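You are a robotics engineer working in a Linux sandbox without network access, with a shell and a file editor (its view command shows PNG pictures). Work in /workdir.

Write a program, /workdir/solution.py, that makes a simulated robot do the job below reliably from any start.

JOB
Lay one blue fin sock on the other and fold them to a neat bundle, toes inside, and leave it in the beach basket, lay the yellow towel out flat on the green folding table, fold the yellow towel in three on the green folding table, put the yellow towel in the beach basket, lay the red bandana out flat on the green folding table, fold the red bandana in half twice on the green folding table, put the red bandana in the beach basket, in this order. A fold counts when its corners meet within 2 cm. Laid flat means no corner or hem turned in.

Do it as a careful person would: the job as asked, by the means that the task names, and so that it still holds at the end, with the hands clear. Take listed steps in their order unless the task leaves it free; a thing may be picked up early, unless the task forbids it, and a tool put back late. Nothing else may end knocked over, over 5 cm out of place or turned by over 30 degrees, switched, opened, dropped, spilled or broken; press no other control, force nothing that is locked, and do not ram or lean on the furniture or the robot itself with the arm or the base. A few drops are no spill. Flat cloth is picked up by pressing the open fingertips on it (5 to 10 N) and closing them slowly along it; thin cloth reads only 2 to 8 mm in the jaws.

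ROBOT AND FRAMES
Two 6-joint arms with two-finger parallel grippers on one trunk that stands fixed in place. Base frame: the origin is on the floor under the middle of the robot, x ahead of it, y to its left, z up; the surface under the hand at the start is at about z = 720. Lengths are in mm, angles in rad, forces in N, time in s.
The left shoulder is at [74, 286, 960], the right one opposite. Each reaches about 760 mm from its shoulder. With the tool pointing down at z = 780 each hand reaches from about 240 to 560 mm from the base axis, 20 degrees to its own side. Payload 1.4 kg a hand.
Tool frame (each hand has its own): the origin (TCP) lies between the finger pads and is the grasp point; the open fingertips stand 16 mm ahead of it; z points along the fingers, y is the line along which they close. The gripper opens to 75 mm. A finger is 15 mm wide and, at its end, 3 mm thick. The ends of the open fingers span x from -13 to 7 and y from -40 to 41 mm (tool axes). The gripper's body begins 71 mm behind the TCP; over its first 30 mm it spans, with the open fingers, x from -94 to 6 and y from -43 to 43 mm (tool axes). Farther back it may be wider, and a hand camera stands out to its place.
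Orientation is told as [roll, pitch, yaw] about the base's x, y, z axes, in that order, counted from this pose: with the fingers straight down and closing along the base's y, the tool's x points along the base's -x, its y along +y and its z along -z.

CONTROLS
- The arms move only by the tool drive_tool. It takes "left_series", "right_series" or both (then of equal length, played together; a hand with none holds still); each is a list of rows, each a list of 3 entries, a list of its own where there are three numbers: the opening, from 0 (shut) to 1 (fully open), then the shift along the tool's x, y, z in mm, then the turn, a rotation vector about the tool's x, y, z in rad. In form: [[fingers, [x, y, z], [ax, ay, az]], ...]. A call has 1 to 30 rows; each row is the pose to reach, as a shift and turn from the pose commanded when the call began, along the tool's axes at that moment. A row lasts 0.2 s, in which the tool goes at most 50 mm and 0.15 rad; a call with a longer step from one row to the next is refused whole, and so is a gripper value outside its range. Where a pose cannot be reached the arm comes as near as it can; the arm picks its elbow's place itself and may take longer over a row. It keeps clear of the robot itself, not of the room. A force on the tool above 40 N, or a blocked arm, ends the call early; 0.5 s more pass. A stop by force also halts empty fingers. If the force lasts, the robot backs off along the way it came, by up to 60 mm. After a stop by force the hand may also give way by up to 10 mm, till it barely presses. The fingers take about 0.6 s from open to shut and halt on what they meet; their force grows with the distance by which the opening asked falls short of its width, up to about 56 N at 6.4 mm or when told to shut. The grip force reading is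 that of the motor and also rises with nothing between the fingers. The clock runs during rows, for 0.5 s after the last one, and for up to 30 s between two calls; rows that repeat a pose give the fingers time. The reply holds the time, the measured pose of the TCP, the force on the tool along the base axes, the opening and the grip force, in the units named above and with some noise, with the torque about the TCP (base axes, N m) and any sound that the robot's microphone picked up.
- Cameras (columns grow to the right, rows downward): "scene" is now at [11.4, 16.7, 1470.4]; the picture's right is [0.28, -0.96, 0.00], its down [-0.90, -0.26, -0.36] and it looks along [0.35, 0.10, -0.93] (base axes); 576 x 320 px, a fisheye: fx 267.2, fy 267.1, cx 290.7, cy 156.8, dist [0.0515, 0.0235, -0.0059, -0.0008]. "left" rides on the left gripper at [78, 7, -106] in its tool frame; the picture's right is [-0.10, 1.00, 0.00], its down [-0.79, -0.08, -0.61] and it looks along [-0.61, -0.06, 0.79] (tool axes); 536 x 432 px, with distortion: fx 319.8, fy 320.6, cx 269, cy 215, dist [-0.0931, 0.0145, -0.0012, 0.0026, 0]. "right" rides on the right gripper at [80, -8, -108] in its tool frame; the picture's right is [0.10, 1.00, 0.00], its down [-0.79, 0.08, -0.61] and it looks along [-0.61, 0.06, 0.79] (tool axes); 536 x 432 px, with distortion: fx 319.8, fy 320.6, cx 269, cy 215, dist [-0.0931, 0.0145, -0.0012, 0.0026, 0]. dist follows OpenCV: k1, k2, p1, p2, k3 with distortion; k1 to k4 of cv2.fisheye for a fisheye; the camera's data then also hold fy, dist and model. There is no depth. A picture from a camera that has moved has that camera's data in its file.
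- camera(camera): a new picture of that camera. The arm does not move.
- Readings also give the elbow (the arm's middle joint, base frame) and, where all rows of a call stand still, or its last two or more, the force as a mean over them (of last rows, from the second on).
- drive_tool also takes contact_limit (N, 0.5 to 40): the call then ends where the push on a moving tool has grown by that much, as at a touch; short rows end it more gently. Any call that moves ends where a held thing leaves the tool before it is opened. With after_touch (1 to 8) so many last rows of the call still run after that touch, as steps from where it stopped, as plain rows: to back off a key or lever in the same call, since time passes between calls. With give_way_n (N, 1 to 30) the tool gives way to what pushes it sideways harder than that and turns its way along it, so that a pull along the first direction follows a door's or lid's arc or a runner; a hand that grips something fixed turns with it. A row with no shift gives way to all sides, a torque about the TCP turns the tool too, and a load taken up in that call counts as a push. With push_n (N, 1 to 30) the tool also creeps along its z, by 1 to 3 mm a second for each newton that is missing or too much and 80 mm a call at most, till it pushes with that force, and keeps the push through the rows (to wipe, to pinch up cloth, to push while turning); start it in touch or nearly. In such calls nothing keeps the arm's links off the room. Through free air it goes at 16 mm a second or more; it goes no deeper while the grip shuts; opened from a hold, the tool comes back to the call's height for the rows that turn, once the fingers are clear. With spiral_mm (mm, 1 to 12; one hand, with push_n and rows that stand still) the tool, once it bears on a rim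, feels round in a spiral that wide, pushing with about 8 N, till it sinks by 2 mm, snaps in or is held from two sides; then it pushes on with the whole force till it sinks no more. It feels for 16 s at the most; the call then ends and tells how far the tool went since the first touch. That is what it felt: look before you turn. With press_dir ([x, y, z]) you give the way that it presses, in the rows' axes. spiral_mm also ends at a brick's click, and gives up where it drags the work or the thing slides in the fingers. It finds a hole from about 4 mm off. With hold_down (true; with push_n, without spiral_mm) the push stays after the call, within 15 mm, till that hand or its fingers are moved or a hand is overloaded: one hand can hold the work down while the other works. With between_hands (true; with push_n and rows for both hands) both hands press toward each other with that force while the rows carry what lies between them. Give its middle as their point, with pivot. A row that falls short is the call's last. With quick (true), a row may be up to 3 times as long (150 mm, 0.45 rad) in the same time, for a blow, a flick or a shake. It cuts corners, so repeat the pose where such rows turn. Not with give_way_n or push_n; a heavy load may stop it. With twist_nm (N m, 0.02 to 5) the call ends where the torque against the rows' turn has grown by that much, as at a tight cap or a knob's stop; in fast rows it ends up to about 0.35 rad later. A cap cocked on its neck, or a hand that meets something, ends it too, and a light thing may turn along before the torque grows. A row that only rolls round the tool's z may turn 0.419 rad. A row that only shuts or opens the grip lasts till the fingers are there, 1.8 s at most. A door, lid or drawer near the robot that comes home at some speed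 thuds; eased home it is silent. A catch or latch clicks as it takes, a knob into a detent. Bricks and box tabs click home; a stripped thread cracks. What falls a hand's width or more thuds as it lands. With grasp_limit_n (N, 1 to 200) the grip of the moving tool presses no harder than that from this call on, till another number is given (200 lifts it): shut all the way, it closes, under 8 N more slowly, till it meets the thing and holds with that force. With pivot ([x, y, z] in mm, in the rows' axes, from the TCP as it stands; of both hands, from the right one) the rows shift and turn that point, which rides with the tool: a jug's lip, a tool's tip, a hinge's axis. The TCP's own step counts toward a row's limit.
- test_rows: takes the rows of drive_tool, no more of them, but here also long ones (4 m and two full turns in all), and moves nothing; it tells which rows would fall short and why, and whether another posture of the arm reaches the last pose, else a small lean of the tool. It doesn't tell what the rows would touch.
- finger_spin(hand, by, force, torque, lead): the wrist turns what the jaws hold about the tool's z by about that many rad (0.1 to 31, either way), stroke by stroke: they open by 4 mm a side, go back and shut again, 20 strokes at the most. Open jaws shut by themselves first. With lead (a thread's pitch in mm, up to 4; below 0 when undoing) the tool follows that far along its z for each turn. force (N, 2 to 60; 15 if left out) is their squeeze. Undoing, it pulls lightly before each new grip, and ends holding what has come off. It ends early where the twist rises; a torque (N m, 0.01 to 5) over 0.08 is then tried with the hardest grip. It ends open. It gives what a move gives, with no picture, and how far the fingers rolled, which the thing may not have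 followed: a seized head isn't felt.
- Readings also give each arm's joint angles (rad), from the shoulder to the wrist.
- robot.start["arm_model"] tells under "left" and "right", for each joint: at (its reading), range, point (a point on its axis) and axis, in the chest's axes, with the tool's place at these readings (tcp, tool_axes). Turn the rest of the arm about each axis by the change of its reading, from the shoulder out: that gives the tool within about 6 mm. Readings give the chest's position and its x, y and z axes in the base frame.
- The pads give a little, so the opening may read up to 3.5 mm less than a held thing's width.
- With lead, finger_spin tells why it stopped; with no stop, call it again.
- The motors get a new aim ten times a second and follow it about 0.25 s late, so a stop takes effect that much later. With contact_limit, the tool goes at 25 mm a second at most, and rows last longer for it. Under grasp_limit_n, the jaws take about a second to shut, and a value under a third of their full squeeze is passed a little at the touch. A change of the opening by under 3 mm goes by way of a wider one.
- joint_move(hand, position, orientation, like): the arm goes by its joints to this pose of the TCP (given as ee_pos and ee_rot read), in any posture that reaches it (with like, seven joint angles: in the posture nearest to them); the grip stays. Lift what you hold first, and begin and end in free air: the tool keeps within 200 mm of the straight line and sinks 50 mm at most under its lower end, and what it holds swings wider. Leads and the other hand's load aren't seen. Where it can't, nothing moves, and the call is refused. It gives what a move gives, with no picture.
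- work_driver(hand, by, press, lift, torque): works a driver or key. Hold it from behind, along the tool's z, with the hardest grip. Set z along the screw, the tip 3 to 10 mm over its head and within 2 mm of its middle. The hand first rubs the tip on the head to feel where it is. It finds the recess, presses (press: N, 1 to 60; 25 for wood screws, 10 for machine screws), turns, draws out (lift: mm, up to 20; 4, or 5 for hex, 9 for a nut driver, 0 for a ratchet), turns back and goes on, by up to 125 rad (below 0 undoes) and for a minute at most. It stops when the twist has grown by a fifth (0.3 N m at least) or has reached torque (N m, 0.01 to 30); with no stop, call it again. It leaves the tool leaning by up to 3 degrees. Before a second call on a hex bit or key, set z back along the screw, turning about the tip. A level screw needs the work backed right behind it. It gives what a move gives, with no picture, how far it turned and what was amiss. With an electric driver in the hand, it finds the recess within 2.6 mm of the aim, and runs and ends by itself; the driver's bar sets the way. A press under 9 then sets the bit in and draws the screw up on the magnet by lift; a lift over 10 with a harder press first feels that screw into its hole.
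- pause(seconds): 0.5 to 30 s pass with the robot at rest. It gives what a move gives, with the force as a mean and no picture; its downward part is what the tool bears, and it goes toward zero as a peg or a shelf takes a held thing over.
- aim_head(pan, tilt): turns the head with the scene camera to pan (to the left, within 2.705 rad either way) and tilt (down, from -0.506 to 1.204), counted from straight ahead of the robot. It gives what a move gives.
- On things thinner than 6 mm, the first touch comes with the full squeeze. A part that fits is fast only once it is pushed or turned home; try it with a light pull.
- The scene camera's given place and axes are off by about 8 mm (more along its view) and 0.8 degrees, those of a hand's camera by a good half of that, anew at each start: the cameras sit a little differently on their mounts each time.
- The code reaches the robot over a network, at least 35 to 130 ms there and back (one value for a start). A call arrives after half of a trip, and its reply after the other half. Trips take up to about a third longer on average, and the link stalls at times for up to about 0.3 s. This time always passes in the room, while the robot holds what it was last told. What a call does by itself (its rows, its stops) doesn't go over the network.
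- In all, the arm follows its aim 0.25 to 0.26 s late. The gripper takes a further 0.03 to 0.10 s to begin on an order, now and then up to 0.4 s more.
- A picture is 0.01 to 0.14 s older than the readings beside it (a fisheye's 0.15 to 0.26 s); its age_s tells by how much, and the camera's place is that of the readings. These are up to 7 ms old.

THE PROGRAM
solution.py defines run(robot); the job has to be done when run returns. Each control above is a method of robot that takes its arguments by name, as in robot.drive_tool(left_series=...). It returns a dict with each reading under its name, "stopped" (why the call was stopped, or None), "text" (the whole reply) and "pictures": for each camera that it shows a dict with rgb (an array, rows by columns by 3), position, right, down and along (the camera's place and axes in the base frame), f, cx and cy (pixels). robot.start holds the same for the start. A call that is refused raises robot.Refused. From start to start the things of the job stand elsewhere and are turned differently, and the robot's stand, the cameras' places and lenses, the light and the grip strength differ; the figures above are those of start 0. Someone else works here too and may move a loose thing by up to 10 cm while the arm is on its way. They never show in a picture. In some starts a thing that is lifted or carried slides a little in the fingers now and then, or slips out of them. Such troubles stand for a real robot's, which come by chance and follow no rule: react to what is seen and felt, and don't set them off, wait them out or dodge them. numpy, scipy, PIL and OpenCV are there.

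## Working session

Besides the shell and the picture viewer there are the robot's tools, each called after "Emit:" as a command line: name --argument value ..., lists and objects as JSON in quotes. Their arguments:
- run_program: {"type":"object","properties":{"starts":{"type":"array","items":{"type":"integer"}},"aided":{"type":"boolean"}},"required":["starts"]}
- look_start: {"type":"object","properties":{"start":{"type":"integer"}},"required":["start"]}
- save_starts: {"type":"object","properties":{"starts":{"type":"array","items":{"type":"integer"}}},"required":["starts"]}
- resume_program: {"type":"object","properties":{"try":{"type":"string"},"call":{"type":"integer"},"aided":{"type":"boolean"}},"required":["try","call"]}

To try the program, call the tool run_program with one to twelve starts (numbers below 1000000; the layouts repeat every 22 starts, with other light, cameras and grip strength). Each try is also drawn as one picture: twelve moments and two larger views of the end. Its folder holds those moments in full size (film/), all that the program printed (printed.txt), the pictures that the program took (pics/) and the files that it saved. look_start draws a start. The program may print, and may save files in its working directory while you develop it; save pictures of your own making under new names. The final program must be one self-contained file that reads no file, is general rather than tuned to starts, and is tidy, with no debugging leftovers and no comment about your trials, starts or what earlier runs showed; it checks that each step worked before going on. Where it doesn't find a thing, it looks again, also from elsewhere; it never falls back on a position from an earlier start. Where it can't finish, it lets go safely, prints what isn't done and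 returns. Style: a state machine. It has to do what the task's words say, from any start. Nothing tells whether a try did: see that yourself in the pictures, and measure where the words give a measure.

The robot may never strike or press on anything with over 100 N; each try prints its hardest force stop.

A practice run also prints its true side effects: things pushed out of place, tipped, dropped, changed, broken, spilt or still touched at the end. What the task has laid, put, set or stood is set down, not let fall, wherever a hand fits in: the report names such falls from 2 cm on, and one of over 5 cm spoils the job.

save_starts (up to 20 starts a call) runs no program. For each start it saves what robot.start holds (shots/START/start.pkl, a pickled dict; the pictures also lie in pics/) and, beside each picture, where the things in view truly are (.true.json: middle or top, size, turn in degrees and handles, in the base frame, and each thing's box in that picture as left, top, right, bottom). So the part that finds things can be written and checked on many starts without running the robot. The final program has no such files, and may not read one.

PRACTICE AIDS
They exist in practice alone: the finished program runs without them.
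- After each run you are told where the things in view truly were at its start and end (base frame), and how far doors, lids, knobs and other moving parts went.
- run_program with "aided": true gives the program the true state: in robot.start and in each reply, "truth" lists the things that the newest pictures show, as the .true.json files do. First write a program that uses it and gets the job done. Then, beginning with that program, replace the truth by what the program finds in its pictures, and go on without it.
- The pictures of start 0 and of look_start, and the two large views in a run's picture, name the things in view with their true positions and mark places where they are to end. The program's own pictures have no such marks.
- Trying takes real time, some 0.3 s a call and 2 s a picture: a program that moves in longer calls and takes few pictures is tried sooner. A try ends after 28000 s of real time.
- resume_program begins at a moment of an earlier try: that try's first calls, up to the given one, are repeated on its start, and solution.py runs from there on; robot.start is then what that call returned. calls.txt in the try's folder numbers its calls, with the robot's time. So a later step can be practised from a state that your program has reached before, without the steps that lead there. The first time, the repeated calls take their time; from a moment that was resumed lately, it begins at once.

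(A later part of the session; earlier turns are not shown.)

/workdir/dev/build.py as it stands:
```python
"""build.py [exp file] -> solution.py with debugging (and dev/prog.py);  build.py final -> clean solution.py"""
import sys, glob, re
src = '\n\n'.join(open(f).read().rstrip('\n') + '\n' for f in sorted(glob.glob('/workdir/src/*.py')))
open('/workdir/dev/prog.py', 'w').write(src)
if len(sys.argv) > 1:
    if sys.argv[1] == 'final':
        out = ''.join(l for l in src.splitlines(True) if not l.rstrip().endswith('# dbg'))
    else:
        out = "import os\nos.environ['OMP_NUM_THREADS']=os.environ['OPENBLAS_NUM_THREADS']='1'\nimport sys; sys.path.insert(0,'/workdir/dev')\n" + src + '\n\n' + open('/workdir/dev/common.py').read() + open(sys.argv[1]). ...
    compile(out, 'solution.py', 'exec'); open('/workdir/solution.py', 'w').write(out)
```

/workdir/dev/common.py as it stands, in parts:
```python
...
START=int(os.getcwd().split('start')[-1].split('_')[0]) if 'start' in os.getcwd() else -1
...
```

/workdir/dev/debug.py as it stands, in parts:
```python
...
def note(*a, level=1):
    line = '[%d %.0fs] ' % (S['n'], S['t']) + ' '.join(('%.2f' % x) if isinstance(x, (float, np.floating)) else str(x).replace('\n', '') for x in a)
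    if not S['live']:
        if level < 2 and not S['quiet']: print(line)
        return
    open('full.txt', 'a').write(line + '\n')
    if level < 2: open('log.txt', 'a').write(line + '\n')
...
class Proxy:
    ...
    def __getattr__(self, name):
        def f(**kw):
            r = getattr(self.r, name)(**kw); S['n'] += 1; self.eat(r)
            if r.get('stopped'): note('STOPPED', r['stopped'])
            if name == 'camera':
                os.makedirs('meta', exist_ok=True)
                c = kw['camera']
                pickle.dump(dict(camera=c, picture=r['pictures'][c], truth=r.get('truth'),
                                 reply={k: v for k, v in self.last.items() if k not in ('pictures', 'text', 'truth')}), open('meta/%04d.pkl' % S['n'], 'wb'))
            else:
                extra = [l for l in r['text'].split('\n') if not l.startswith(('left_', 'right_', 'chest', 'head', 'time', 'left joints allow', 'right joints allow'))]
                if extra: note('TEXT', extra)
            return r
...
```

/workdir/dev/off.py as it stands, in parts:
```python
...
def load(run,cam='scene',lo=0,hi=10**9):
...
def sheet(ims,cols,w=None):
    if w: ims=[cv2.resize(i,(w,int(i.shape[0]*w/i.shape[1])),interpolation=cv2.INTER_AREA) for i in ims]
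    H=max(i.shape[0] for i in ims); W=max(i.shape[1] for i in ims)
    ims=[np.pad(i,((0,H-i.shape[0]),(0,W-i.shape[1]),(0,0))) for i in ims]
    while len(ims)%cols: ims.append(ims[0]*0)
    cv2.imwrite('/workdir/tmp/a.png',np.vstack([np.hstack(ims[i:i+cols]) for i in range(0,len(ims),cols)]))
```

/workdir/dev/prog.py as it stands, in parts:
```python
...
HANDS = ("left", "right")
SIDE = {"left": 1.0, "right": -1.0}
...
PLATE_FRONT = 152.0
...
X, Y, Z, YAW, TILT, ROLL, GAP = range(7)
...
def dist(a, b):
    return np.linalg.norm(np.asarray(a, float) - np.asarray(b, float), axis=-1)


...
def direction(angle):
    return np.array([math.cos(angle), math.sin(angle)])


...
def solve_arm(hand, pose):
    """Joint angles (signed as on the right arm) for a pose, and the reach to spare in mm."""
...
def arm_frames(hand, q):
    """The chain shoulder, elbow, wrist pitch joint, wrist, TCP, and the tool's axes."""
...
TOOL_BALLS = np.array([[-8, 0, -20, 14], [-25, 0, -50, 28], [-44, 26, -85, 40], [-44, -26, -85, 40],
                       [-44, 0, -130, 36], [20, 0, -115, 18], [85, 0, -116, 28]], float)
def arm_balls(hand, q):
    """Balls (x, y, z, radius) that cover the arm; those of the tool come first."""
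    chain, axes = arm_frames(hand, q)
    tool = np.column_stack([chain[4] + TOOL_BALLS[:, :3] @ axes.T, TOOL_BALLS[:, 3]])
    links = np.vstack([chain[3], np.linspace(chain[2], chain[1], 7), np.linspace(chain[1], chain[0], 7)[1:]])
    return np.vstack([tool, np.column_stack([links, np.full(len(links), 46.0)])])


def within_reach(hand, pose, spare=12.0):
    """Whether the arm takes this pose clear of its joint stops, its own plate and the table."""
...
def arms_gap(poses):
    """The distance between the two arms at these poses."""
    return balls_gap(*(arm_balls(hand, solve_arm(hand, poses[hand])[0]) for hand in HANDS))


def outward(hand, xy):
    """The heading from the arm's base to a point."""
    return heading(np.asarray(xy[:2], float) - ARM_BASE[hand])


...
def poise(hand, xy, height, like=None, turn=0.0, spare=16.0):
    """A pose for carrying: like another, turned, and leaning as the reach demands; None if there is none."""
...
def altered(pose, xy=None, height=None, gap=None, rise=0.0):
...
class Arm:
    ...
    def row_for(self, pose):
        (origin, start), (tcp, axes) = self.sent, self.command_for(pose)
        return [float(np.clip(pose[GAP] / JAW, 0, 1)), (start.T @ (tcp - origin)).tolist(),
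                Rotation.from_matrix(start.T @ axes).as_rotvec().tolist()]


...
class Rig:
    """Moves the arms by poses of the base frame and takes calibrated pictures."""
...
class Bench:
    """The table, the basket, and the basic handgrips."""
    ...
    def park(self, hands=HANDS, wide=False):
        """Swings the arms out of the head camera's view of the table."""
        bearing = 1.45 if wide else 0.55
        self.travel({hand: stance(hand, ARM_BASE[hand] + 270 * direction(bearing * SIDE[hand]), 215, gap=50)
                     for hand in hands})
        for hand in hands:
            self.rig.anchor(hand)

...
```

```bash
cd /workdir && grep -v -e closer -e anchor runs/010_start20/log.txt | W=200 dev/lg; ls runs/010_start20/pics/*png | wc -l;  ls runs/010_start20/meta | tr '\n' ' ' | sed 's/.pkl//g; s/ 0*/ /g'
```

```text
[21 225s] STOPPED stopped in row 1 right hand: the force on the tool passed its limit at 40 N the readings are from after the stop; the commanded pose is now the measured one
[21 225s] TEXT [stops so far: 1 the hardest at 40 N stopped in row 1 right hand: the force on the tool passed its limit at 40 N the readings are from after the stop; the commanded pose is now the meas
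[21 225s] SETBACK a move fell short: stopped in row 1 right hand: the force on the tool passed its limit at 40 N the readings are from after the stop; the commanded pose is now the measured one
[22 226s] TEXT [stops so far: 1 the hardest at 40 N]
[23 232s] TEXT [stops so far: 1 the hardest at 40 N]
[24 234s] TEXT [stops so far: 1 the hardest at 40 N]
[25 236s] TEXT [stops so far: 1 the hardest at 40 N]
[26 237s] TEXT [stops so far: 1 the hardest at 40 N]
[27 238s] TEXT [stops so far: 1 the hardest at 40 N]
[28 239s] TEXT [stops so far: 1 the hardest at 40 N]
[30 242s] TEXT [stops so far: 1 the hardest at 40 N]
[33 243s] TEXT [stops so far: 1 the hardest at 40 N]
[34 245s] TEXT [stops so far: 1 the hardest at 40 N]
[35 257s] TEXT [stops so far: 1 the hardest at 40 N]
[36 259s] TEXT [stops so far: 1 the hardest at 40 N]
[36 259s] TRIAL 70 5 fast t 12.60 [l lower -0.0 F 8.3 w 3.9 3.7 r lower 0.3 F 7.3 w 3.0 2.2]
[37 260s] TEXT [stops so far: 1 the hardest at 40 N]
[38 262s] TEXT [stops so far: 1 the hardest at 40 N]
[39 263s] TEXT [stops so far: 1 the hardest at 40 N]
[40 267s] TEXT [stops so far: 1 the hardest at 40 N]
[41 268s] TEXT [stops so far: 1 the hardest at 40 N]
[43 270s] TEXT [stops so far: 1 the hardest at 40 N]
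[46 272s] TEXT [stops so far: 1 the hardest at 40 N]
[47 273s] TEXT [stops so far: 1 the hardest at 40 N]
[48 274s] TEXT [stops so far: 1 the hardest at 40 N]
[49 275s] TEXT [stops so far: 1 the hardest at 40 N]
[50 276s] TEXT [stops so far: 1 the hardest at 40 N]
[51 278s] TEXT [stops so far: 1 the hardest at 40 N]
[52 279s] STOPPED stopped in row 1 right hand: the held thing left the tool; the commanded pose is now the measured one
[52 279s] TEXT [stops so far: 1 the hardest at 40 N stopped in row 1 right hand: the held thing left the tool; the commanded pose is now the measured one]
[52 279s] SETBACK a move fell short: stopped in row 1 right hand: the held thing left the tool; the commanded pose is now the measured one
[53 280s] TEXT [stops so far: 1 the hardest at 40 N]
[54 282s] TEXT [stops so far: 1 the hardest at 40 N]
[55 283s] TEXT [stops so far: 1 the hardest at 40 N]
[56 286s] TEXT [stops so far: 1 the hardest at 40 N]
[57 287s] TEXT [stops so far: 1 the hardest at 40 N]
[58 288s] TEXT [stops so far: 1 the hardest at 40 N]
[59 289s] TEXT [stops so far: 1 the hardest at 40 N]
[61 292s] TEXT [stops so far: 1 the hardest at 40 N]
[64 293s] TEXT [stops so far: 1 the hardest at 40 N]
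[65 295s] TEXT [stops so far: 1 the hardest at 40 N]
[66 296s] TEXT [stops so far: 1 the hardest at 40 N]
[67 296s] TEXT [stops so far: 1 the hardest at 40 N]
[68 304s] TEXT [stops so far: 1 the hardest at 40 N]
[69 305s] TEXT [stops so far: 1 the hardest at 40 N]
[69 305s] TRIAL 50 5 fast t 7.50 [l lower 0.2 F 6.8 w 2.7 2.7 r lower 0.0 F 5.9 w 2.4 2.4]
[70 306s] TEXT [stops so far: 1 the hardest at 40 N]
[71 313s] TEXT [stops so far: 1 the hardest at 40 N]
[72 314s] TEXT [stops so far: 1 the hardest at 40 N]
[73 317s] TEXT [stops so far: 1 the hardest at 40 N]
[74 318s] TEXT [stops so far: 1 the hardest at 40 N]
[76 320s] TEXT [stops so far: 1 the hardest at 40 N]
[79 322s] TEXT [stops so far: 1 the hardest at 40 N]
[80 323s] TEXT [stops so far: 1 the hardest at 40 N]
[81 324s] TEXT [stops so far: 1 the hardest at 40 N]
[83 327s] TEXT [stops so far: 1 the hardest at 40 N]
[85 328s] TEXT [stops so far: 1 the hardest at 40 N]
[87 334s] TEXT [stops so far: 1 the hardest at 40 N]
[89 336s] TEXT [stops so far: 1 the hardest at 40 N]
[89 336s] TRIAL 50 -10 slow t 10.80 [l lower 0.3 F 9.2 w 3.6 2.4 r lower 0.1 F 6.2 w 2.3 2.3]
[90 337s] TEXT [stops so far: 1 the hardest at 40 N]
[91 343s] TEXT [stops so far: 1 the hardest at 40 N]
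[92 345s] TEXT [stops so far: 1 the hardest at 40 N]
[93 348s] TEXT [stops so far: 1 the hardest at 40 N]
[94 349s] TEXT [stops so far: 1 the hardest at 40 N]
[96 351s] TEXT [stops so far: 1 the hardest at 40 N]
[99 353s] TEXT [stops so far: 1 the hardest at 40 N]
[100 354s] TEXT [stops so far: 1 the hardest at 40 N]
[101 355s] TEXT [stops so far: 1 the hardest at 40 N]
[102 356s] TEXT [stops so far: 1 the hardest at 40 N]
[103 358s] TEXT [stops so far: 1 the hardest at 40 N]
[104 360s] TEXT [stops so far: 1 the hardest at 40 N]
[104 360s] TRIAL 50 -10 fast t 2.60 [l lower 0.2 F 7.6 w 3.5 3.4 r lower 0.5 F 6.0 w 2.4 2.4]
[105 361s] TEXT [stops so far: 1 the hardest at 40 N]
[106 362s] TEXT [stops so far: 1 the hardest at 40 N]
[107 364s] TEXT [stops so far: 1 the hardest at 40 N]
[108 367s] TEXT [stops so far: 1 the hardest at 40 N]
[109 368s] TEXT [stops so far: 1 the hardest at 40 N]
[111 370s] TEXT [stops so far: 1 the hardest at 40 N]
[114 372s] TEXT [stops so far: 1 the hardest at 40 N]
[115 373s] TEXT [stops so far: 1 the hardest at 40 N]
[116 374s] TEXT [stops so far: 1 the hardest at 40 N]
[117 375s] TEXT [stops so far: 1 the hardest at 40 N]
[118 376s] TEXT [stops so far: 1 the hardest at 40 N]
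[120 381s] TEXT [stops so far: 1 the hardest at 40 N]
[122 382s] TEXT [stops so far: 1 the hardest at 40 N]
[124 388s] TEXT [stops so far: 1 the hardest at 40 N]
[126 389s] TEXT [stops so far: 1 the hardest at 40 N]
[126 389s] TRIAL 36 5 slow t 13.10 [l lower 0.1 F 8.0 w 3.2 2.8 r lower 0.4 F 5.9 w 3.3 3.3]
[127 390s] TEXT [stops so far: 1 the hardest at 40 N]
[128 401s] TEXT [stops so far: 1 the hardest at 40 N]
[129 403s] TEXT [stops so far: 1 the hardest at 40 N]
[130 405s] TEXT [stops so far: 1 the hardest at 40 N]
[131 406s] TEXT [stops so far: 1 the hardest at 40 N]
[133 409s] TEXT [stops so far: 1 the hardest at 40 N]
[136 410s] TEXT [stops so far: 1 the hardest at 40 N]
[137 412s] TEXT [stops so far: 1 the hardest at 40 N]
[138 413s] TEXT [stops so far: 1 the hardest at 40 N]
[139 414s] TEXT [stops so far: 1 the hardest at 40 N]
[140 416s] TEXT [stops so far: 1 the hardest at 40 N]
[141 417s] TEXT [stops so far: 1 the hardest at 40 N]
[142 418s] TEXT [stops so far: 1 the hardest at 40 N]
[142 418s] TRIAL 36 -8 slow t 5.10 [l lower 0.0 F 10.1 w 2.9 2.3 r lower 0.3 F 5.6 w 3.0 2.2]
[143 419s] TEXT [stops so far: 1 the hardest at 40 N]
[144 421s] TEXT [stops so far: 1 the hardest at 40 N]
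[145 423s] TEXT [stops so far: 1 the hardest at 40 N]
[146 426s] TEXT [stops so far: 1 the hardest at 40 N]
[147 427s] TEXT [stops so far: 1 the hardest at 40 N]
[149 430s] TEXT [stops so far: 1 the hardest at 40 N]
[152 431s] TEXT [stops so far: 1 the hardest at 40 N]
[153 432s] TEXT [stops so far: 1 the hardest at 40 N]
[154 441s] TEXT [stops so far: 1 the hardest at 40 N]
[155 448s] TEXT [stops so far: 1 the hardest at 40 N]
[156 450s] TEXT [stops so far: 1 the hardest at 40 N]
[156 450s] TRIAL 36 5 push t 15.70 [l lower -0.1 F 10.1 w 5.0 3.0 r lower 0.3 F 10.2 w 5.7 2.2]
[157 451s] TEXT [stops so far: 1 the hardest at 40 N]
[158 457s] TEXT [stops so far: 1 the hardest at 40 N]
[159 459s] TEXT [stops so far: 1 the hardest at 40 N]
[160 461s] TEXT [stops so far: 1 the hardest at 40 N]
[161 462s] TEXT [stops so far: 1 the hardest at 40 N]
[162 463s] TEXT [stops so far: 1 the hardest at 40 N]
[163 464s] TEXT [stops so far: 1 the hardest at 40 N]
[165 466s] TEXT [stops so far: 1 the hardest at 40 N]
[168 467s] TEXT [stops so far: 1 the hardest at 40 N]
[169 469s] TEXT [stops so far: 1 the hardest at 40 N]
[170 477s] TEXT [stops so far: 1 the hardest at 40 N]
[171 485s] TEXT [stops so far: 1 the hardest at 40 N]
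[172 486s] TEXT [stops so far: 1 the hardest at 40 N]
[172 486s] TRIAL 50 5 push t 16.60 [l lower 0.0 F 10.4 w 2.9 2.9 r lower 0.3 F 8.2 w 3.2 2.9]
[173 488s] TEXT [stops so far: 1 the hardest at 40 N]
[174 490s] TEXT [stops so far: 1 the hardest at 40 N]
[175 491s] TEXT [stops so far: 1 the hardest at 40 N]
[176 494s] TEXT [stops so far: 1 the hardest at 40 N]
[177 495s] TEXT [stops so far: 1 the hardest at 40 N]
[178 496s] TEXT [stops so far: 1 the hardest at 40 N]
[179 497s] TEXT [stops so far: 1 the hardest at 40 N]
[181 499s] TEXT [stops so far: 1 the hardest at 40 N]
[184 501s] TEXT [stops so far: 1 the hardest at 40 N]
[185 502s] TEXT [stops so far: 1 the hardest at 40 N]
[186 503s] TEXT [stops so far: 1 the hardest at 40 N]
[187 504s] TEXT [stops so far: 1 the hardest at 40 N]
[188 504s] TEXT [stops so far: 1 the hardest at 40 N]
[189 506s] TEXT [stops so far: 1 the hardest at 40 N]
[190 507s] TEXT [stops so far: 1 the hardest at 40 N]
[191 508s] TEXT [stops so far: 1 the hardest at 40 N]
[192 514s] TEXT [stops so far: 1 the hardest at 40 N]
[193 515s] TEXT [stops so far: 1 the hardest at 40 N]
[193 515s] TRIAL 36 5 slow t 9.50 [l lower -0.2 F 12.2 w 7.1 3.5 r lower 0.2 F 10.7 w 2.7 2.7]
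[194 516s] TEXT [stops so far: 1 the hardest at 40 N]
[195 527s] TEXT [stops so far: 1 the hardest at 40 N]
[196 529s] TEXT [stops so far: 1 the hardest at 40 N]
[197 531s] TEXT [stops so far: 1 the hardest at 40 N]
[198 532s] TEXT [stops so far: 1 the hardest at 40 N]
[200 536s] TEXT [stops so far: 1 the hardest at 40 N]
[203 537s] TEXT [stops so far: 1 the hardest at 40 N]
[204 538s] TEXT [stops so far: 1 the hardest at 40 N]
[205 539s] TEXT [stops so far: 1 the hardest at 40 N]
[206 540s] TEXT [stops so far: 1 the hardest at 40 N]
[207 549s] TEXT [stops so far: 1 the hardest at 40 N]
[208 550s] TEXT [stops so far: 1 the hardest at 40 N]
[208 550s] TRIAL 70 -15 fast t 8.70 [l lower 0.0 F 11.3 w 4.7 4.7 r lower 1.2 F 5.6 w 3.3 3.3]
[209 551s] TEXT [stops so far: 1 the hardest at 40 N]
[210 553s] TEXT [stops so far: 1 the hardest at 40 N]
[211 555s] TEXT [stops so far: 1 the hardest at 40 N]
[211 555s] real 682.59
47
0006 8 9 16 18 20 29 31 32 42 44 45 60 62 63 75 77 78 82 84 86 88 95 97 98 110 112 113 119 121 123 125 132 134 135 148 150 151 164 166 167 180 182 183 199 201 202 
```

```bash
cd /workdir && sed -i "s/'left joints allow', /'stop', 'left joints allow', /" dev/debug.py; grep -E '^\[(1[3-9]|2[0-2]|49|5[0-2]|8[0-9]|11[89]|12[0-6]) .* r \[' runs/010_start20/full.txt | dev/lg | sed -E 's/r \[[^ ]* [^ ]* /[/' ; cat > tmp/t1.py <<'E'
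import sys; sys.path.insert(0,'/workdir/dev')
from off import *
sheet([pickle.load(open('runs/010_start20/meta/%04d.pkl'%n,'rb'))['picture']['rgb'][90:300,130:410,::-1] for n in (16,18,20,32,82,84,86,88,119,121,123,125)],4,380)
E
python3 tmp/t1.py
```

```text
[13 219s] [702.88 -0.07 0.1 0 70 ] off [3 -1 20] F [0.1 -0.2 6.2] w 69.30
[14 219s] [701.6 -0.07 0.1 0 70 ] off [2 0 21] F [-0.9 -1.7 6.3] w 69.30
[15 220s] [701.6 -0.07 0.1 0 52.5 ] off [3 0 21] F [-0.5 -1.8 6 ] w 52.40
[17 222s] [701.6 -0.07 0.1 0 35 ] off [4 1 21] F [-1.8 -0.6 5.4] w 34.70
[19 224s] [701.6 -0.07 0.1 0 17.5 ] off [4 1 21] F [-0.1 -0.2 7.7] w 17.50
[21 225s] [701.6 -0.07 0.1 0 0 ] off [3 1 26] F [-0.3 0.7 1.3] w 2.60
[22 226s] [724 -0.07 0.1 0 0 ] off [1 0 2] F [-2.3 -1.8 1.5] w 2.60
[49 275s] [703.68 0.21 0 0 50 ] off [2 1 18] F [-0.9 -0.9 6.3] w 49.80
[50 276s] [703.68 0.21 0 0 37.5 ] off [2 1 17] F [-0.1 0.1 6.8] w 37.10
[51 278s] [703.68 0.21 0 0 25 ] off [2 1 17] F [-0.5 -0.8 7.2] w 25.00
[52 279s] [703.68 0.21 0 0 12.5 ] off [2 1 20] F [1.8 1.7 -0.2] w 10.50
[80 323s] [712 0.4 0 0 50 ] off [1 1 9] F [-0.3 -0.8 6.2] w 50.60
[81 324s] [712 0.4 0 0 37.5 ] off [1 2 9] F [0.6 -0.7 3.9] w 37.60
[83 327s] [712 0.4 0 0 25 ] off [0 2 9] F [-0.1 1.5 3.6] w 24.50
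[85 328s] [712 0.4 0 0 12.5 ] off [1 2 9] F [0.7 0.3 4.5] w 12.50
[87 334s] [712 0.4 0 0 0 ] off [1 3 9] F [0.2 -0.4 3.8] w 2.30
[89 336s] [750 0.4 0 0 0 ] off [-3 1 -4] F [-0.8 -0.3 -1.4] w 2.30
[118 376s] [704 -0.88 0 0 27 ] off [2 5 18] F [-1 -0.6 4.5] w 26.20
[120 381s] [704 -0.88 0 0 18 ] off [3 6 18] F [-0.6 0.8 4.9] w 18.40
[122 382s] [704 -0.88 0 0 9 ] off [3 6 18] F [-1.6 0.4 5.3] w 9.30
[124 388s] [704 -0.88 0 0 0 ] off [3 6 18] F [-0.2 0.4 5.3] w 3.30
[126 389s] [750 -0.88 0 0 0 ] off [-2 2 -4] F [0.8 0.8 -0.6] w 3.30
```

View /workdir/tmp/a.png

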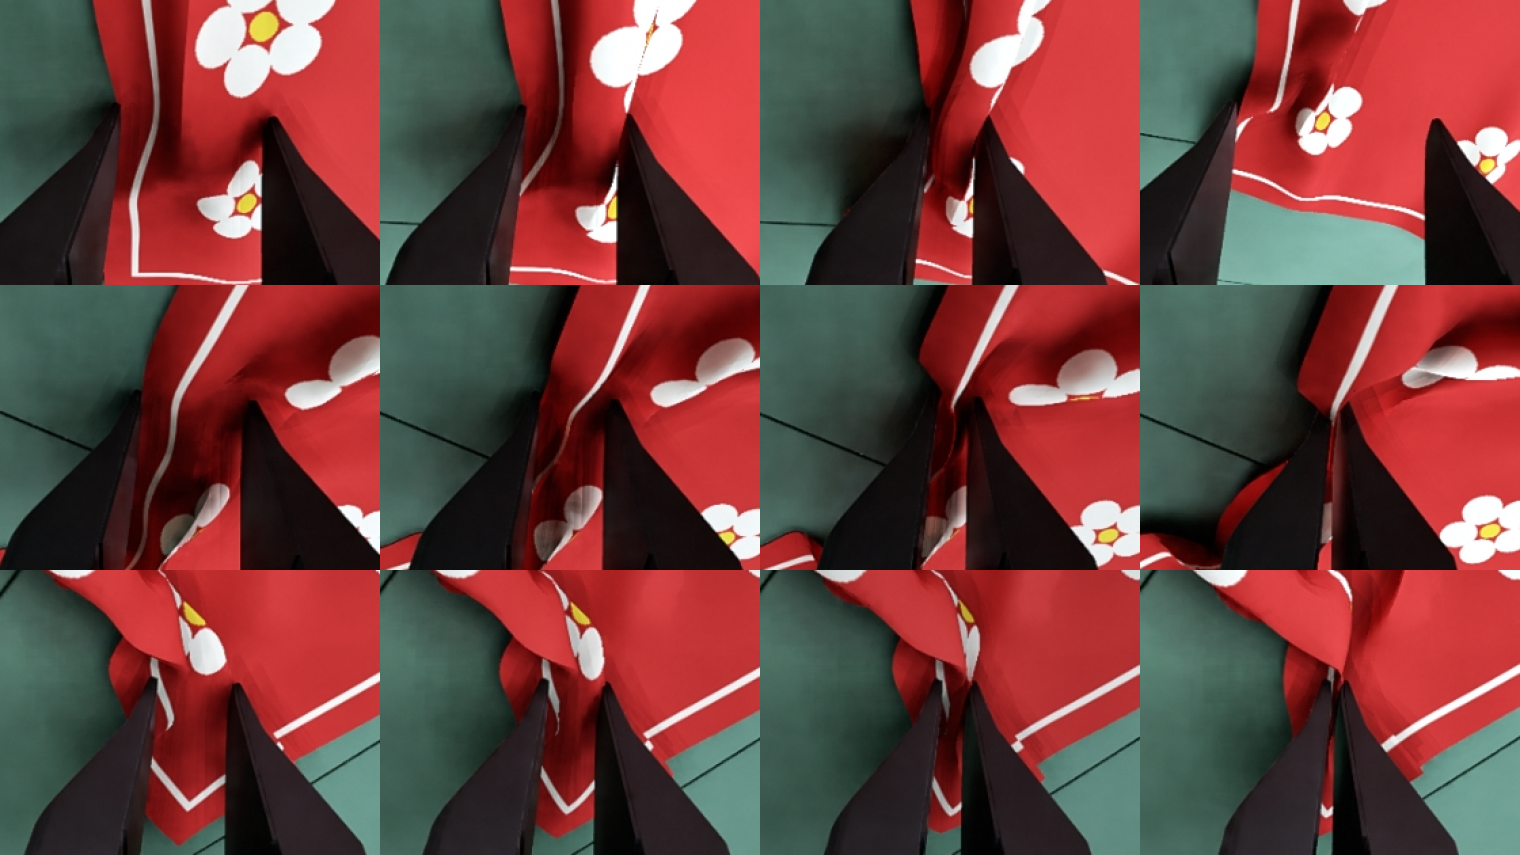

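```bash
cd /workdir && cat > dev/exp5.py <<'E'
def experiment(robot):
    rig=Rig(robot); b=Bench(rig); b.park(); rng=np.random.default_rng(START); out=[]
    def rp(h,xy,z):
        for _ in range(50):
            p=np.array([*xy,720+z,outward(h,xy)+rng.uniform(-1.8,1.8),rng.choice([0,0,0.4,rng.uniform(-0.4,0.62)]),0,rng.choice([0,40,70])])
            if z>200: g=p[GAP]; p=poise(h,xy,z,p); p=None if p is None else altered(p,gap=g)
            if p is not None and within_reach(h,p): return p
    for it in range(700):
        if len(out)>=260: break
        if it%3:
            c=np.array([rng.uniform(280,560),rng.uniform(-150,150)]); a=np.pi/2+rng.uniform(-1.7,1.7)*rng.choice([0,1,1]); z=rng.choice([20,20,20,300,500])
            P={h:rp(h,c+SIDE[h]*80*direction(a),z) for h in HANDS}
            if any(p is None for p in P.values()): continue
            R={h:[altered(P[h],c+SIDE[h]*d*direction(a)) for d in np.linspace(160,20,29)] for h in HANDS}
        else:
            h=HANDS[it%2]; y=SIDE[h]*rng.uniform(-150,500); p=rp(h,(300,y),rng.choice([5,5,70,150]))
            if p is None: continue
            R={h:[altered(p,(x,y)) for x in np.linspace(310,170,29)]}
        try: r=robot.r.test_rows(**{h+'_series':[rig.arms[h].row_for(p) for p in R[h]] for h in R})
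        except robot.Refused as e: note(e); continue
        out.append((R,r['text']))
    pickle.dump(out,open('coll.pkl','wb'))
E
python3 dev/build.py dev/exp5.py
```

```text
(no output)
```

Emit:
run_program --starts '[11,10]' --aided true

```text
start 11: the program ran to its end; ended at 22 s after 263 calls; force stops 0; side effects: none; picture: runs/011_start11/film.png
truly, at the start (base frame, mm): beach basket top [400.0, -450.0, 724.0], turned -90.0 degrees; blue fin sock middle [380.0, 26.0, 723.0], its own corners (two of the hem, then the upper outer ends) [[229.0, 134.0, 726.0], [343.0, -50.0, 722.0], [566.0, -33.0, 723.0], [556.0, 42.0, 726.0]], the middle of its top edge [359.0, 47.0, 722.0], 100% lying open; blue fin sock middle [375.0, -151.0, 723.0], its own corners (two of the hem, then the upper outer ends) [[254.0, -9.0, 726.0], [320.0, -215.0, 722.0], [541.0, -253.0, 723.0], [549.0, -178.0, 726.0]], the middle of its top edge [359.0, -125.0, 722.0], 100% lying open; yellow towel middle [371.0, 385.0, 742.0], its own corners [[331.0, 431.0, 723.0], [430.0, 495.0, 723.0], [468.0, 427.0, 732.0], [237.0, 355.0, 723.0]], 26% lying open; green folding table top [500.0, -40.0, 720.0], turned -90.0 degrees; red bandana middle [637.0, 309.0, 747.0], its own corners [[650.0, 316.0, 721.0], [589.0, 158.0, 728.0], [738.0, 309.0, 721.0], [660.0, 460.0, 725.0]], 17% lying open
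truly, at the end (base frame, mm): beach basket top [400.0, -450.0, 724.0], turned -90.0 degrees; blue fin sock middle [380.0, 26.0, 723.0], its own corners (two of the hem, then the upper outer ends) [[229.0, 134.0, 726.0], [343.0, -50.0, 722.0], [566.0, -33.0, 723.0], [556.0, 42.0, 726.0]], the middle of its top edge [359.0, 47.0, 722.0], 100% lying open; blue fin sock middle [375.0, -151.0, 723.0], its own corners (two of the hem, then the upper outer ends) [[254.0, -9.0, 726.0], [320.0, -215.0, 722.0], [541.0, -253.0, 723.0], [549.0, -178.0, 726.0]], the middle of its top edge [359.0, -125.0, 722.0], 100% lying open; yellow towel middle [371.0, 385.0, 742.0], its own corners [[331.0, 431.0, 723.0], [430.0, 495.0, 723.0], [468.0, 427.0, 732.0], [237.0, 355.0, 723.0]], 26% lying open; green folding table top [500.0, -40.0, 720.0], turned -90.0 degrees; red bandana middle [637.0, 309.0, 747.0], its own corners [[650.0, 316.0, 721.0], [589.0, 158.0, 728.0], [738.0, 309.0, 721.0], [660.0, 460.0, 725.0]], 17% lying open; beach basket middle [400.0, -450.0, 740.0], turned -90.0 degrees

start 10: the program ran to its end; ended at 16 s after 263 calls; force stops 0; side effects: none; picture: runs/011_start10/film.png
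truly, at the start (base frame, mm): beach basket top [430.0, -433.0, 724.0], turned 95.0 degrees; blue fin sock middle [380.0, 26.0, 723.0], its own corners (two of the hem, then the upper outer ends) [[229.0, 134.0, 726.0], [343.0, -49.0, 722.0], [566.0, -33.0, 723.0], [556.0, 42.0, 726.0]], the middle of its top edge [359.0, 47.0, 722.0], 100% lying open; blue fin sock middle [375.0, -150.0, 723.0], its own corners (two of the hem, then the upper outer ends) [[254.0, -9.0, 726.0], [320.0, -215.0, 722.0], [541.0, -253.0, 723.0], [549.0, -178.0, 726.0]], the middle of its top edge [359.0, -125.0, 722.0], 100% lying open; yellow towel middle [305.0, 377.0, 743.0], its own corners [[246.0, 403.0, 723.0], [316.0, 511.0, 723.0], [367.0, 453.0, 729.0], [214.0, 265.0, 754.0]], 26% lying open; green folding table top [500.0, -40.0, 720.0], turned -90.0 degrees; red bandana middle [618.0, 401.0, 751.0], its own corners [[635.0, 414.0, 721.0], [557.0, 276.0, 723.0], [682.0, 418.0, 742.0], [634.0, 536.0, 721.0]], 14% lying open
truly, at the end (base frame, mm): beach basket top [430.0, -433.0, 724.0], turned 95.0 degrees; blue fin sock middle [380.0, 26.0, 723.0], its own corners (two of the hem, then the upper outer ends) [[229.0, 134.0, 726.0], [343.0, -49.0, 722.0], [566.0, -33.0, 723.0], [556.0, 42.0, 726.0]], the middle of its top edge [359.0, 47.0, 722.0], 100% lying open; blue fin sock middle [375.0, -150.0, 723.0], its own corners (two of the hem, then the upper outer ends) [[254.0, -9.0, 726.0], [320.0, -215.0, 722.0], [541.0, -253.0, 723.0], [549.0, -178.0, 726.0]], the middle of its top edge [359.0, -125.0, 722.0], 100% lying open; yellow towel middle [305.0, 377.0, 743.0], its own corners [[246.0, 403.0, 723.0], [316.0, 511.0, 723.0], [367.0, 453.0, 729.0], [214.0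, 265.0, 754.0]], 26% lying open; green folding table top [500.0, -40.0, 720.0], turned -90.0 degrees; red bandana middle [618.0, 401.0, 751.0], its own corners [[635.0, 414.0, 721.0], [557.0, 276.0, 723.0], [682.0, 418.0, 742.0], [634.0, 536.0, 721.0]], 14% lying open; beach basket middle [430.0, -433.0, 740.0], turned 95.0 degrees
```

```bash
cd /workdir && tail -2 runs/011_start11/log.txt | cut -c1-300; python3 -c "
import pickle
D=pickle.load(open('runs/011_start11/coll.pkl','rb'))
for R,t in D[:4]: print(t[:420]); print()"
```

```text
[3 3s] anchor right True [-1.8  -1.67  1.04]
[3 3s] real 85.36
every row is in reach

every row is in reach

every row is in reach

right hand would fall short: row 6, 7, 8, 9, 10, 11, 12, 13, 14, 15, 16, 17, 18, 19, 20, 21, 22, 23, 24, 25, 26, 27, 28, 29 (row 6: the arm would meet the robot's body; short by 3.0 mm and 0.0 rad; no clear posture reaches the last pose from here)
```

```bash
cd /workdir && cat > tmp/t2.py <<'E'
import sys,re,collections; sys.path.insert(0,'/workdir/dev')
from off import *
D=sum((pickle.load(open(f'runs/011_start{s}/coll.pkl','rb')) for s in (10,11)),[])
C=collections.Counter(); body=[]; arm=[]
for R,t in D:
    m=re.findall(r'\(row (\d+): ([^;)]*)',t)
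    k=min(((int(a),b) for a,b in m),default=(99,'ok')); C[len(R),k[1]]+=1
    if len(R)==1 and ('body' in k[1] or k[1]=='ok') and k[0]>1: body.append((list(R)[0],list(R.values())[0][min(28,k[0]-1)],k[1]=='ok'))
    if len(R)==2 and 'other' in k[1]: arm.append(({h:R[h][k[0]-1] for h in R},k[0]))
print(C); pickle.dump((body,arm),open('tmp/coll.pkl','wb'))
def gap(h,p):
    balls=arm_balls(h,solve_arm(h,p)[0])[1:len(TOOL_BALLS)+2]; plate=np.clip(balls[:,:3],[-100,-410,0],[PLATE_FRONT,410,895]); g=dist(balls[:,:3],plate)-balls[:,3]; return g.min(),g.argmin()
G=collections.defaultdict(list)
for h,p,ok in body:
    if not ok: g,i=gap(h,p); G[i].append(round(g))
for i in G: print(i,sorted(G[i]))
print(sorted(round(arms_gap(P)) for P,k in arm if k>1))
E
python3 tmp/t2.py
```

```text
Counter({(2, 'ok'): 210, (1, "the arm would meet the robot's body"): 138, (2, 'the arm would meet the other arm'): 86, (1, 'ok'): 37, (2, "the arm would meet the robot's body"): 22, (2, 'joint 4 at its end (1 is at the shoulder'): 18, (1, 'joint 6 at its end (1 is at the shoulder'): 4, (2, 'joint 6 at its end (1 is at the shoulder'): 3, (2, 'the arm is stretched'): 2})
1 [-10, -9, -9, -7, -6, -4, -4, -3, -1, 0, 0, 1, 5, 13, 13, 14, 17, 18, 19, 19, 21]
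5 [-28, -28, -28, -28, -28, -28, -24, -21, -15, -13, -13, -12, -12, -12, -11, -11, -11, -11, -11, -11, -11, -11, -11, -11, -11, -11, -11, -11, -10, -10, -10, -9, -9, -9, -9, -9, -9, -9, -9, -9, -9, -9, -8, -8, -8, -8, -8, -7, -6, -6, -6, -6, -6, -5, -5, -4, -3, -1, -1, -1, -1, -1, -1, -1, -1, -1, -1, 0, 0, 1, 2, 2, 2, 3, 4, 5, 5, 6, 6, 6, 6, 7, 9, 10, 14, 23]
2 [-9, -8, -7, -7, -6, -5, -5, -4, -4, 0, 1, 1, 1, 2, 4, 6, 8, 8, 12, 14, 17, 17, 17, 18, 21]
0 [22, 24, 27, 33, 54]
6 [16]
[-48, -48, -42, -41, -40, -39, -39, -35, -35, -33, -32, -29, -27, -27, -26, -26, -25, -25, -24, -23, -23, -21, -20, -19, -19, -19, -19, -18, -17, -17, -16, -16, -16, -13, -11, -11, -10, -8, -8, -7, -5, -3, -3, -3, -1, -1, 0, 0, 0, 1, 1, 2, 3, 3, 4, 4, 5, 5, 6, 8, 9, 9, 10, 10, 10, 11, 11, 12, 15, 15, 15, 17, 17, 20, 26, 26, 27, 27, 29, 41, 44, 46, 46, 46]
```

```bash
cd /workdir && cat > tmp/t3.py <<'E'
import sys,re,collections; sys.path.insert(0,'/workdir/dev')
from off import *
D=sum((pickle.load(open(f'runs/011_start{s}/coll.pkl','rb')) for s in (10,11)),[])
B=[];A=[]
def fr(h,p):
    ch,ax=arm_frames(h,solve_arm(h,p)[0]); return np.r_[ch.ravel(),(ax*[1,SIDE[h],1]).ravel(),p[GAP]]
for R,t in D:
    m=re.findall(r'\(row (\d+): ([^;)]*)',t); k=min(((int(a),b) for a,b in m),default=(30,'ok'))
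    if len(R)==1:
        h=list(R)[0]
        if k[0]>1: B.append((fr(h,R[h][k[0]-2]),1))
        if 'body' in k[1]: B.append((fr(h,R[h][k[0]-1]),-1))
    else:
        if k[0]>1: A.append(([fr(h,R[h][k[0]-2]) for h in HANDS],1))
        if 'other' in k[1]: A.append(([fr(h,R[h][k[0]-1]) for h in HANDS],-1))
FB=np.array([b[0] for b in B]); yB=np.array([b[1] for b in B]); FA=np.array([a[0] for a in A]); yA=np.array([a[1] for a in A])
def balls(F,T,rl):
    ch=F[:,:15].reshape(-1,5,3); ax=F[:,15:24].reshape(-1,3,3)
    P=ch[:,4:5]+np.einsum('nij,kj->nki',ax,T[:,:3]); s=np.linspace(0,1,7)[None,:,None]
    L=np.concatenate([ch[:,3:4],ch[:,2:3]+s*(ch[:,1:2]-ch[:,2:3])],1)
    return np.concatenate([P,L],1),np.r_[T[:,3],rl[0],rl[1],np.full(6,rl[2])]
def gaps(T,rl):
    P,r=balls(FB,T,rl); gb=(dist(P,np.clip(P,[-100,-410,0],[152,410,895]))-r)[:,:len(T)+2].min(1)
    P,r=balls(FA[:,0],T,rl);Q,_=balls(FA[:,1],T,rl); ga=(dist(P[:,:,None],Q[:,None])-r[:,None]-r).min((1,2))
    return gb,ga
gb,ga=gaps(TOOL_BALLS,[46,46,46])
print('free arm gaps',np.percentile(ga[yA>0],[0,10,30,50,70,90]))
E
python3 tmp/t3.py
```

```text
free arm gaps [-90.41 -65.49 -47.66 -29.59 -10.17  19.17]
```

```bash
cd /workdir && cat >> tmp/t3.py <<'E'
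T0=np.array([[-8,0,-20,14],[-30,30,-55,24],[-30,-30,-55,24],[-60,35,-85,32],[-60,-35,-85,32],[-25,35,-85,32],[-25,-35,-85,32],[-44,0,-125,36],[20,0,-115,18],[85,0,-116,28],[-10,0,-166,36],[-70,0,-166,36]],float)
def unp(x): return T0+x[:T0.size].reshape(T0.shape),46+x[T0.size:]
def res(x):
    gb,ga=gaps(*unp(x))
    return np.r_[np.where(yB<0,np.maximum(gb,0),0.3*np.minimum(gb,0)),np.where(yA<0,np.maximum(ga,0),0.03*np.minimum(ga,0)),0.12*x]
r=optimize.least_squares(res,np.zeros(T0.size+3),diff_step=None,x_scale=10)
T,rl=unp(r.x); print(T.round(),rl.round()); gb,ga=gaps(T,rl)
for g,y in((gb,yB),(ga,yA)): print(np.percentile(g[y<0],[50,80,90,97,100]),np.percentile(g[y>0],[0,10,50]))
P,r=balls(FA[:,0],TOOL_BALLS,[46]*3);Q,_=balls(FA[:,1],TOOL_BALLS,[46]*3); G=(dist(P[:,:,None],Q[:,None])-r[:,None]-r)
for i in np.nonzero((yA<0)&(G.min((1,2))>16))[0]: print(np.unravel_index(G[i].argmin(),G[i].shape),G[i].min().round(),FA[i,:,-1],FA[i,0,14].round())
E
python3 tmp/t3.py | sed 's/np.int64//g' | dev/lg
```

```text
free arm gaps [-90.41 -65.49 -47.66 -29.59 -10.17 19.17]
[[48 -4 -14 6]
 [-25 28 -51 13]
 [-26 -31 -57 17]
 [-79 47 -89 25]
 [-89 -29 -89 33]
 [-19 41 -87 20]
 [-18 -40 -73 33]
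 [-46 -1 -137 19]
 [23 3 -115 6]
 [87 9 -107 26]
 [-6 -6 -166 26]
 [-68 2 -167 25]] [24 35 54]
[-7.91 -2.03 0.41 3.2 14.28] [-25.73 -8.34 -2.35]
[-18.42 -4.71 -0.12 1.05 4.4 ] [-90.1 -47.51 -25.73]
13 3 28.0 [70 0] 1012.0
3 2 46.0 [0 0] 1034.0
3 3 29.0 [70 0] 1036.0
3 3 27.0 [0 70] 754.0
2 2 17.0 [40 0] 1036.0
3 3 46.0 [70 40] 756.0
8 8 17.0 [0 70] 755.0
3 3 44.0 [40 70] 756.0
3 3 26.0 [70 0] 755.0
3 2 46.0 [0 0] 756.0
6 3 41.0 [0 0] 1033.0
3 6 26.0 [70 0] 1036.0
7 8 27.0 [40 0] 756.0
3 3 20.0 [40 40] 756.0
```

```bash
cd /workdir && sed -i '/^T0=/,$d' tmp/t3.py && cat >> tmp/t3.py <<'E'
T=np.array([[-8,0,-20,14],[-25,0,-50,28],[-82,36,-88,32],[-82,-36,-88,32],[-20,38,-80,29],[-20,-38,-80,29],[-44,0,-130,34],[25,0,-115,14],[85,0,-112,26]],float)
gb,ga=gaps(T,[46,46,48])
for g,y in((gb,yB),(ga,yA)): print(np.sort(g[y<0])[-10:],np.percentile(g[y>0],[0,10,50]))
for i in np.argsort(-gb*(yB<0))[:4]: print(FB[i,9:15],FB[i,15:24].reshape(3,3)[:,0],FB[i,-1])
E
python3 tmp/t3.py | dev/lg
```

```text
free arm gaps [-90.41 -65.49 -47.66 -29.59 -10.17 19.17]
[8.97 9.17 9.55 10 10.75 11.82 15.41 21.74 24.26 41.88] [-26 -6.12 -0.92]
[-1.06 0.79 1.28 3.49 4.24 6.03 9.7 11.07 11.68 15.62] [-90.41 -55.93 -30.96]
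[242.24 -228.06 1052.4 198.93 -236.35 886 ] [-0.98 -0.19 -0 ] 70.0
[172.35 311.03 1056.73 188.32 329.19 886.29] [-0.61 -0.69 -0.39] 70.0
[239.76 -493.11 946.47 194.27 -408.2 803.8 ] [-0.45 0.83 0.33] 40.0
[166.14 -339.96 1056.73 178.68 -319.29 886.29] [-0.48 -0.79 -0.39] 0.0
```

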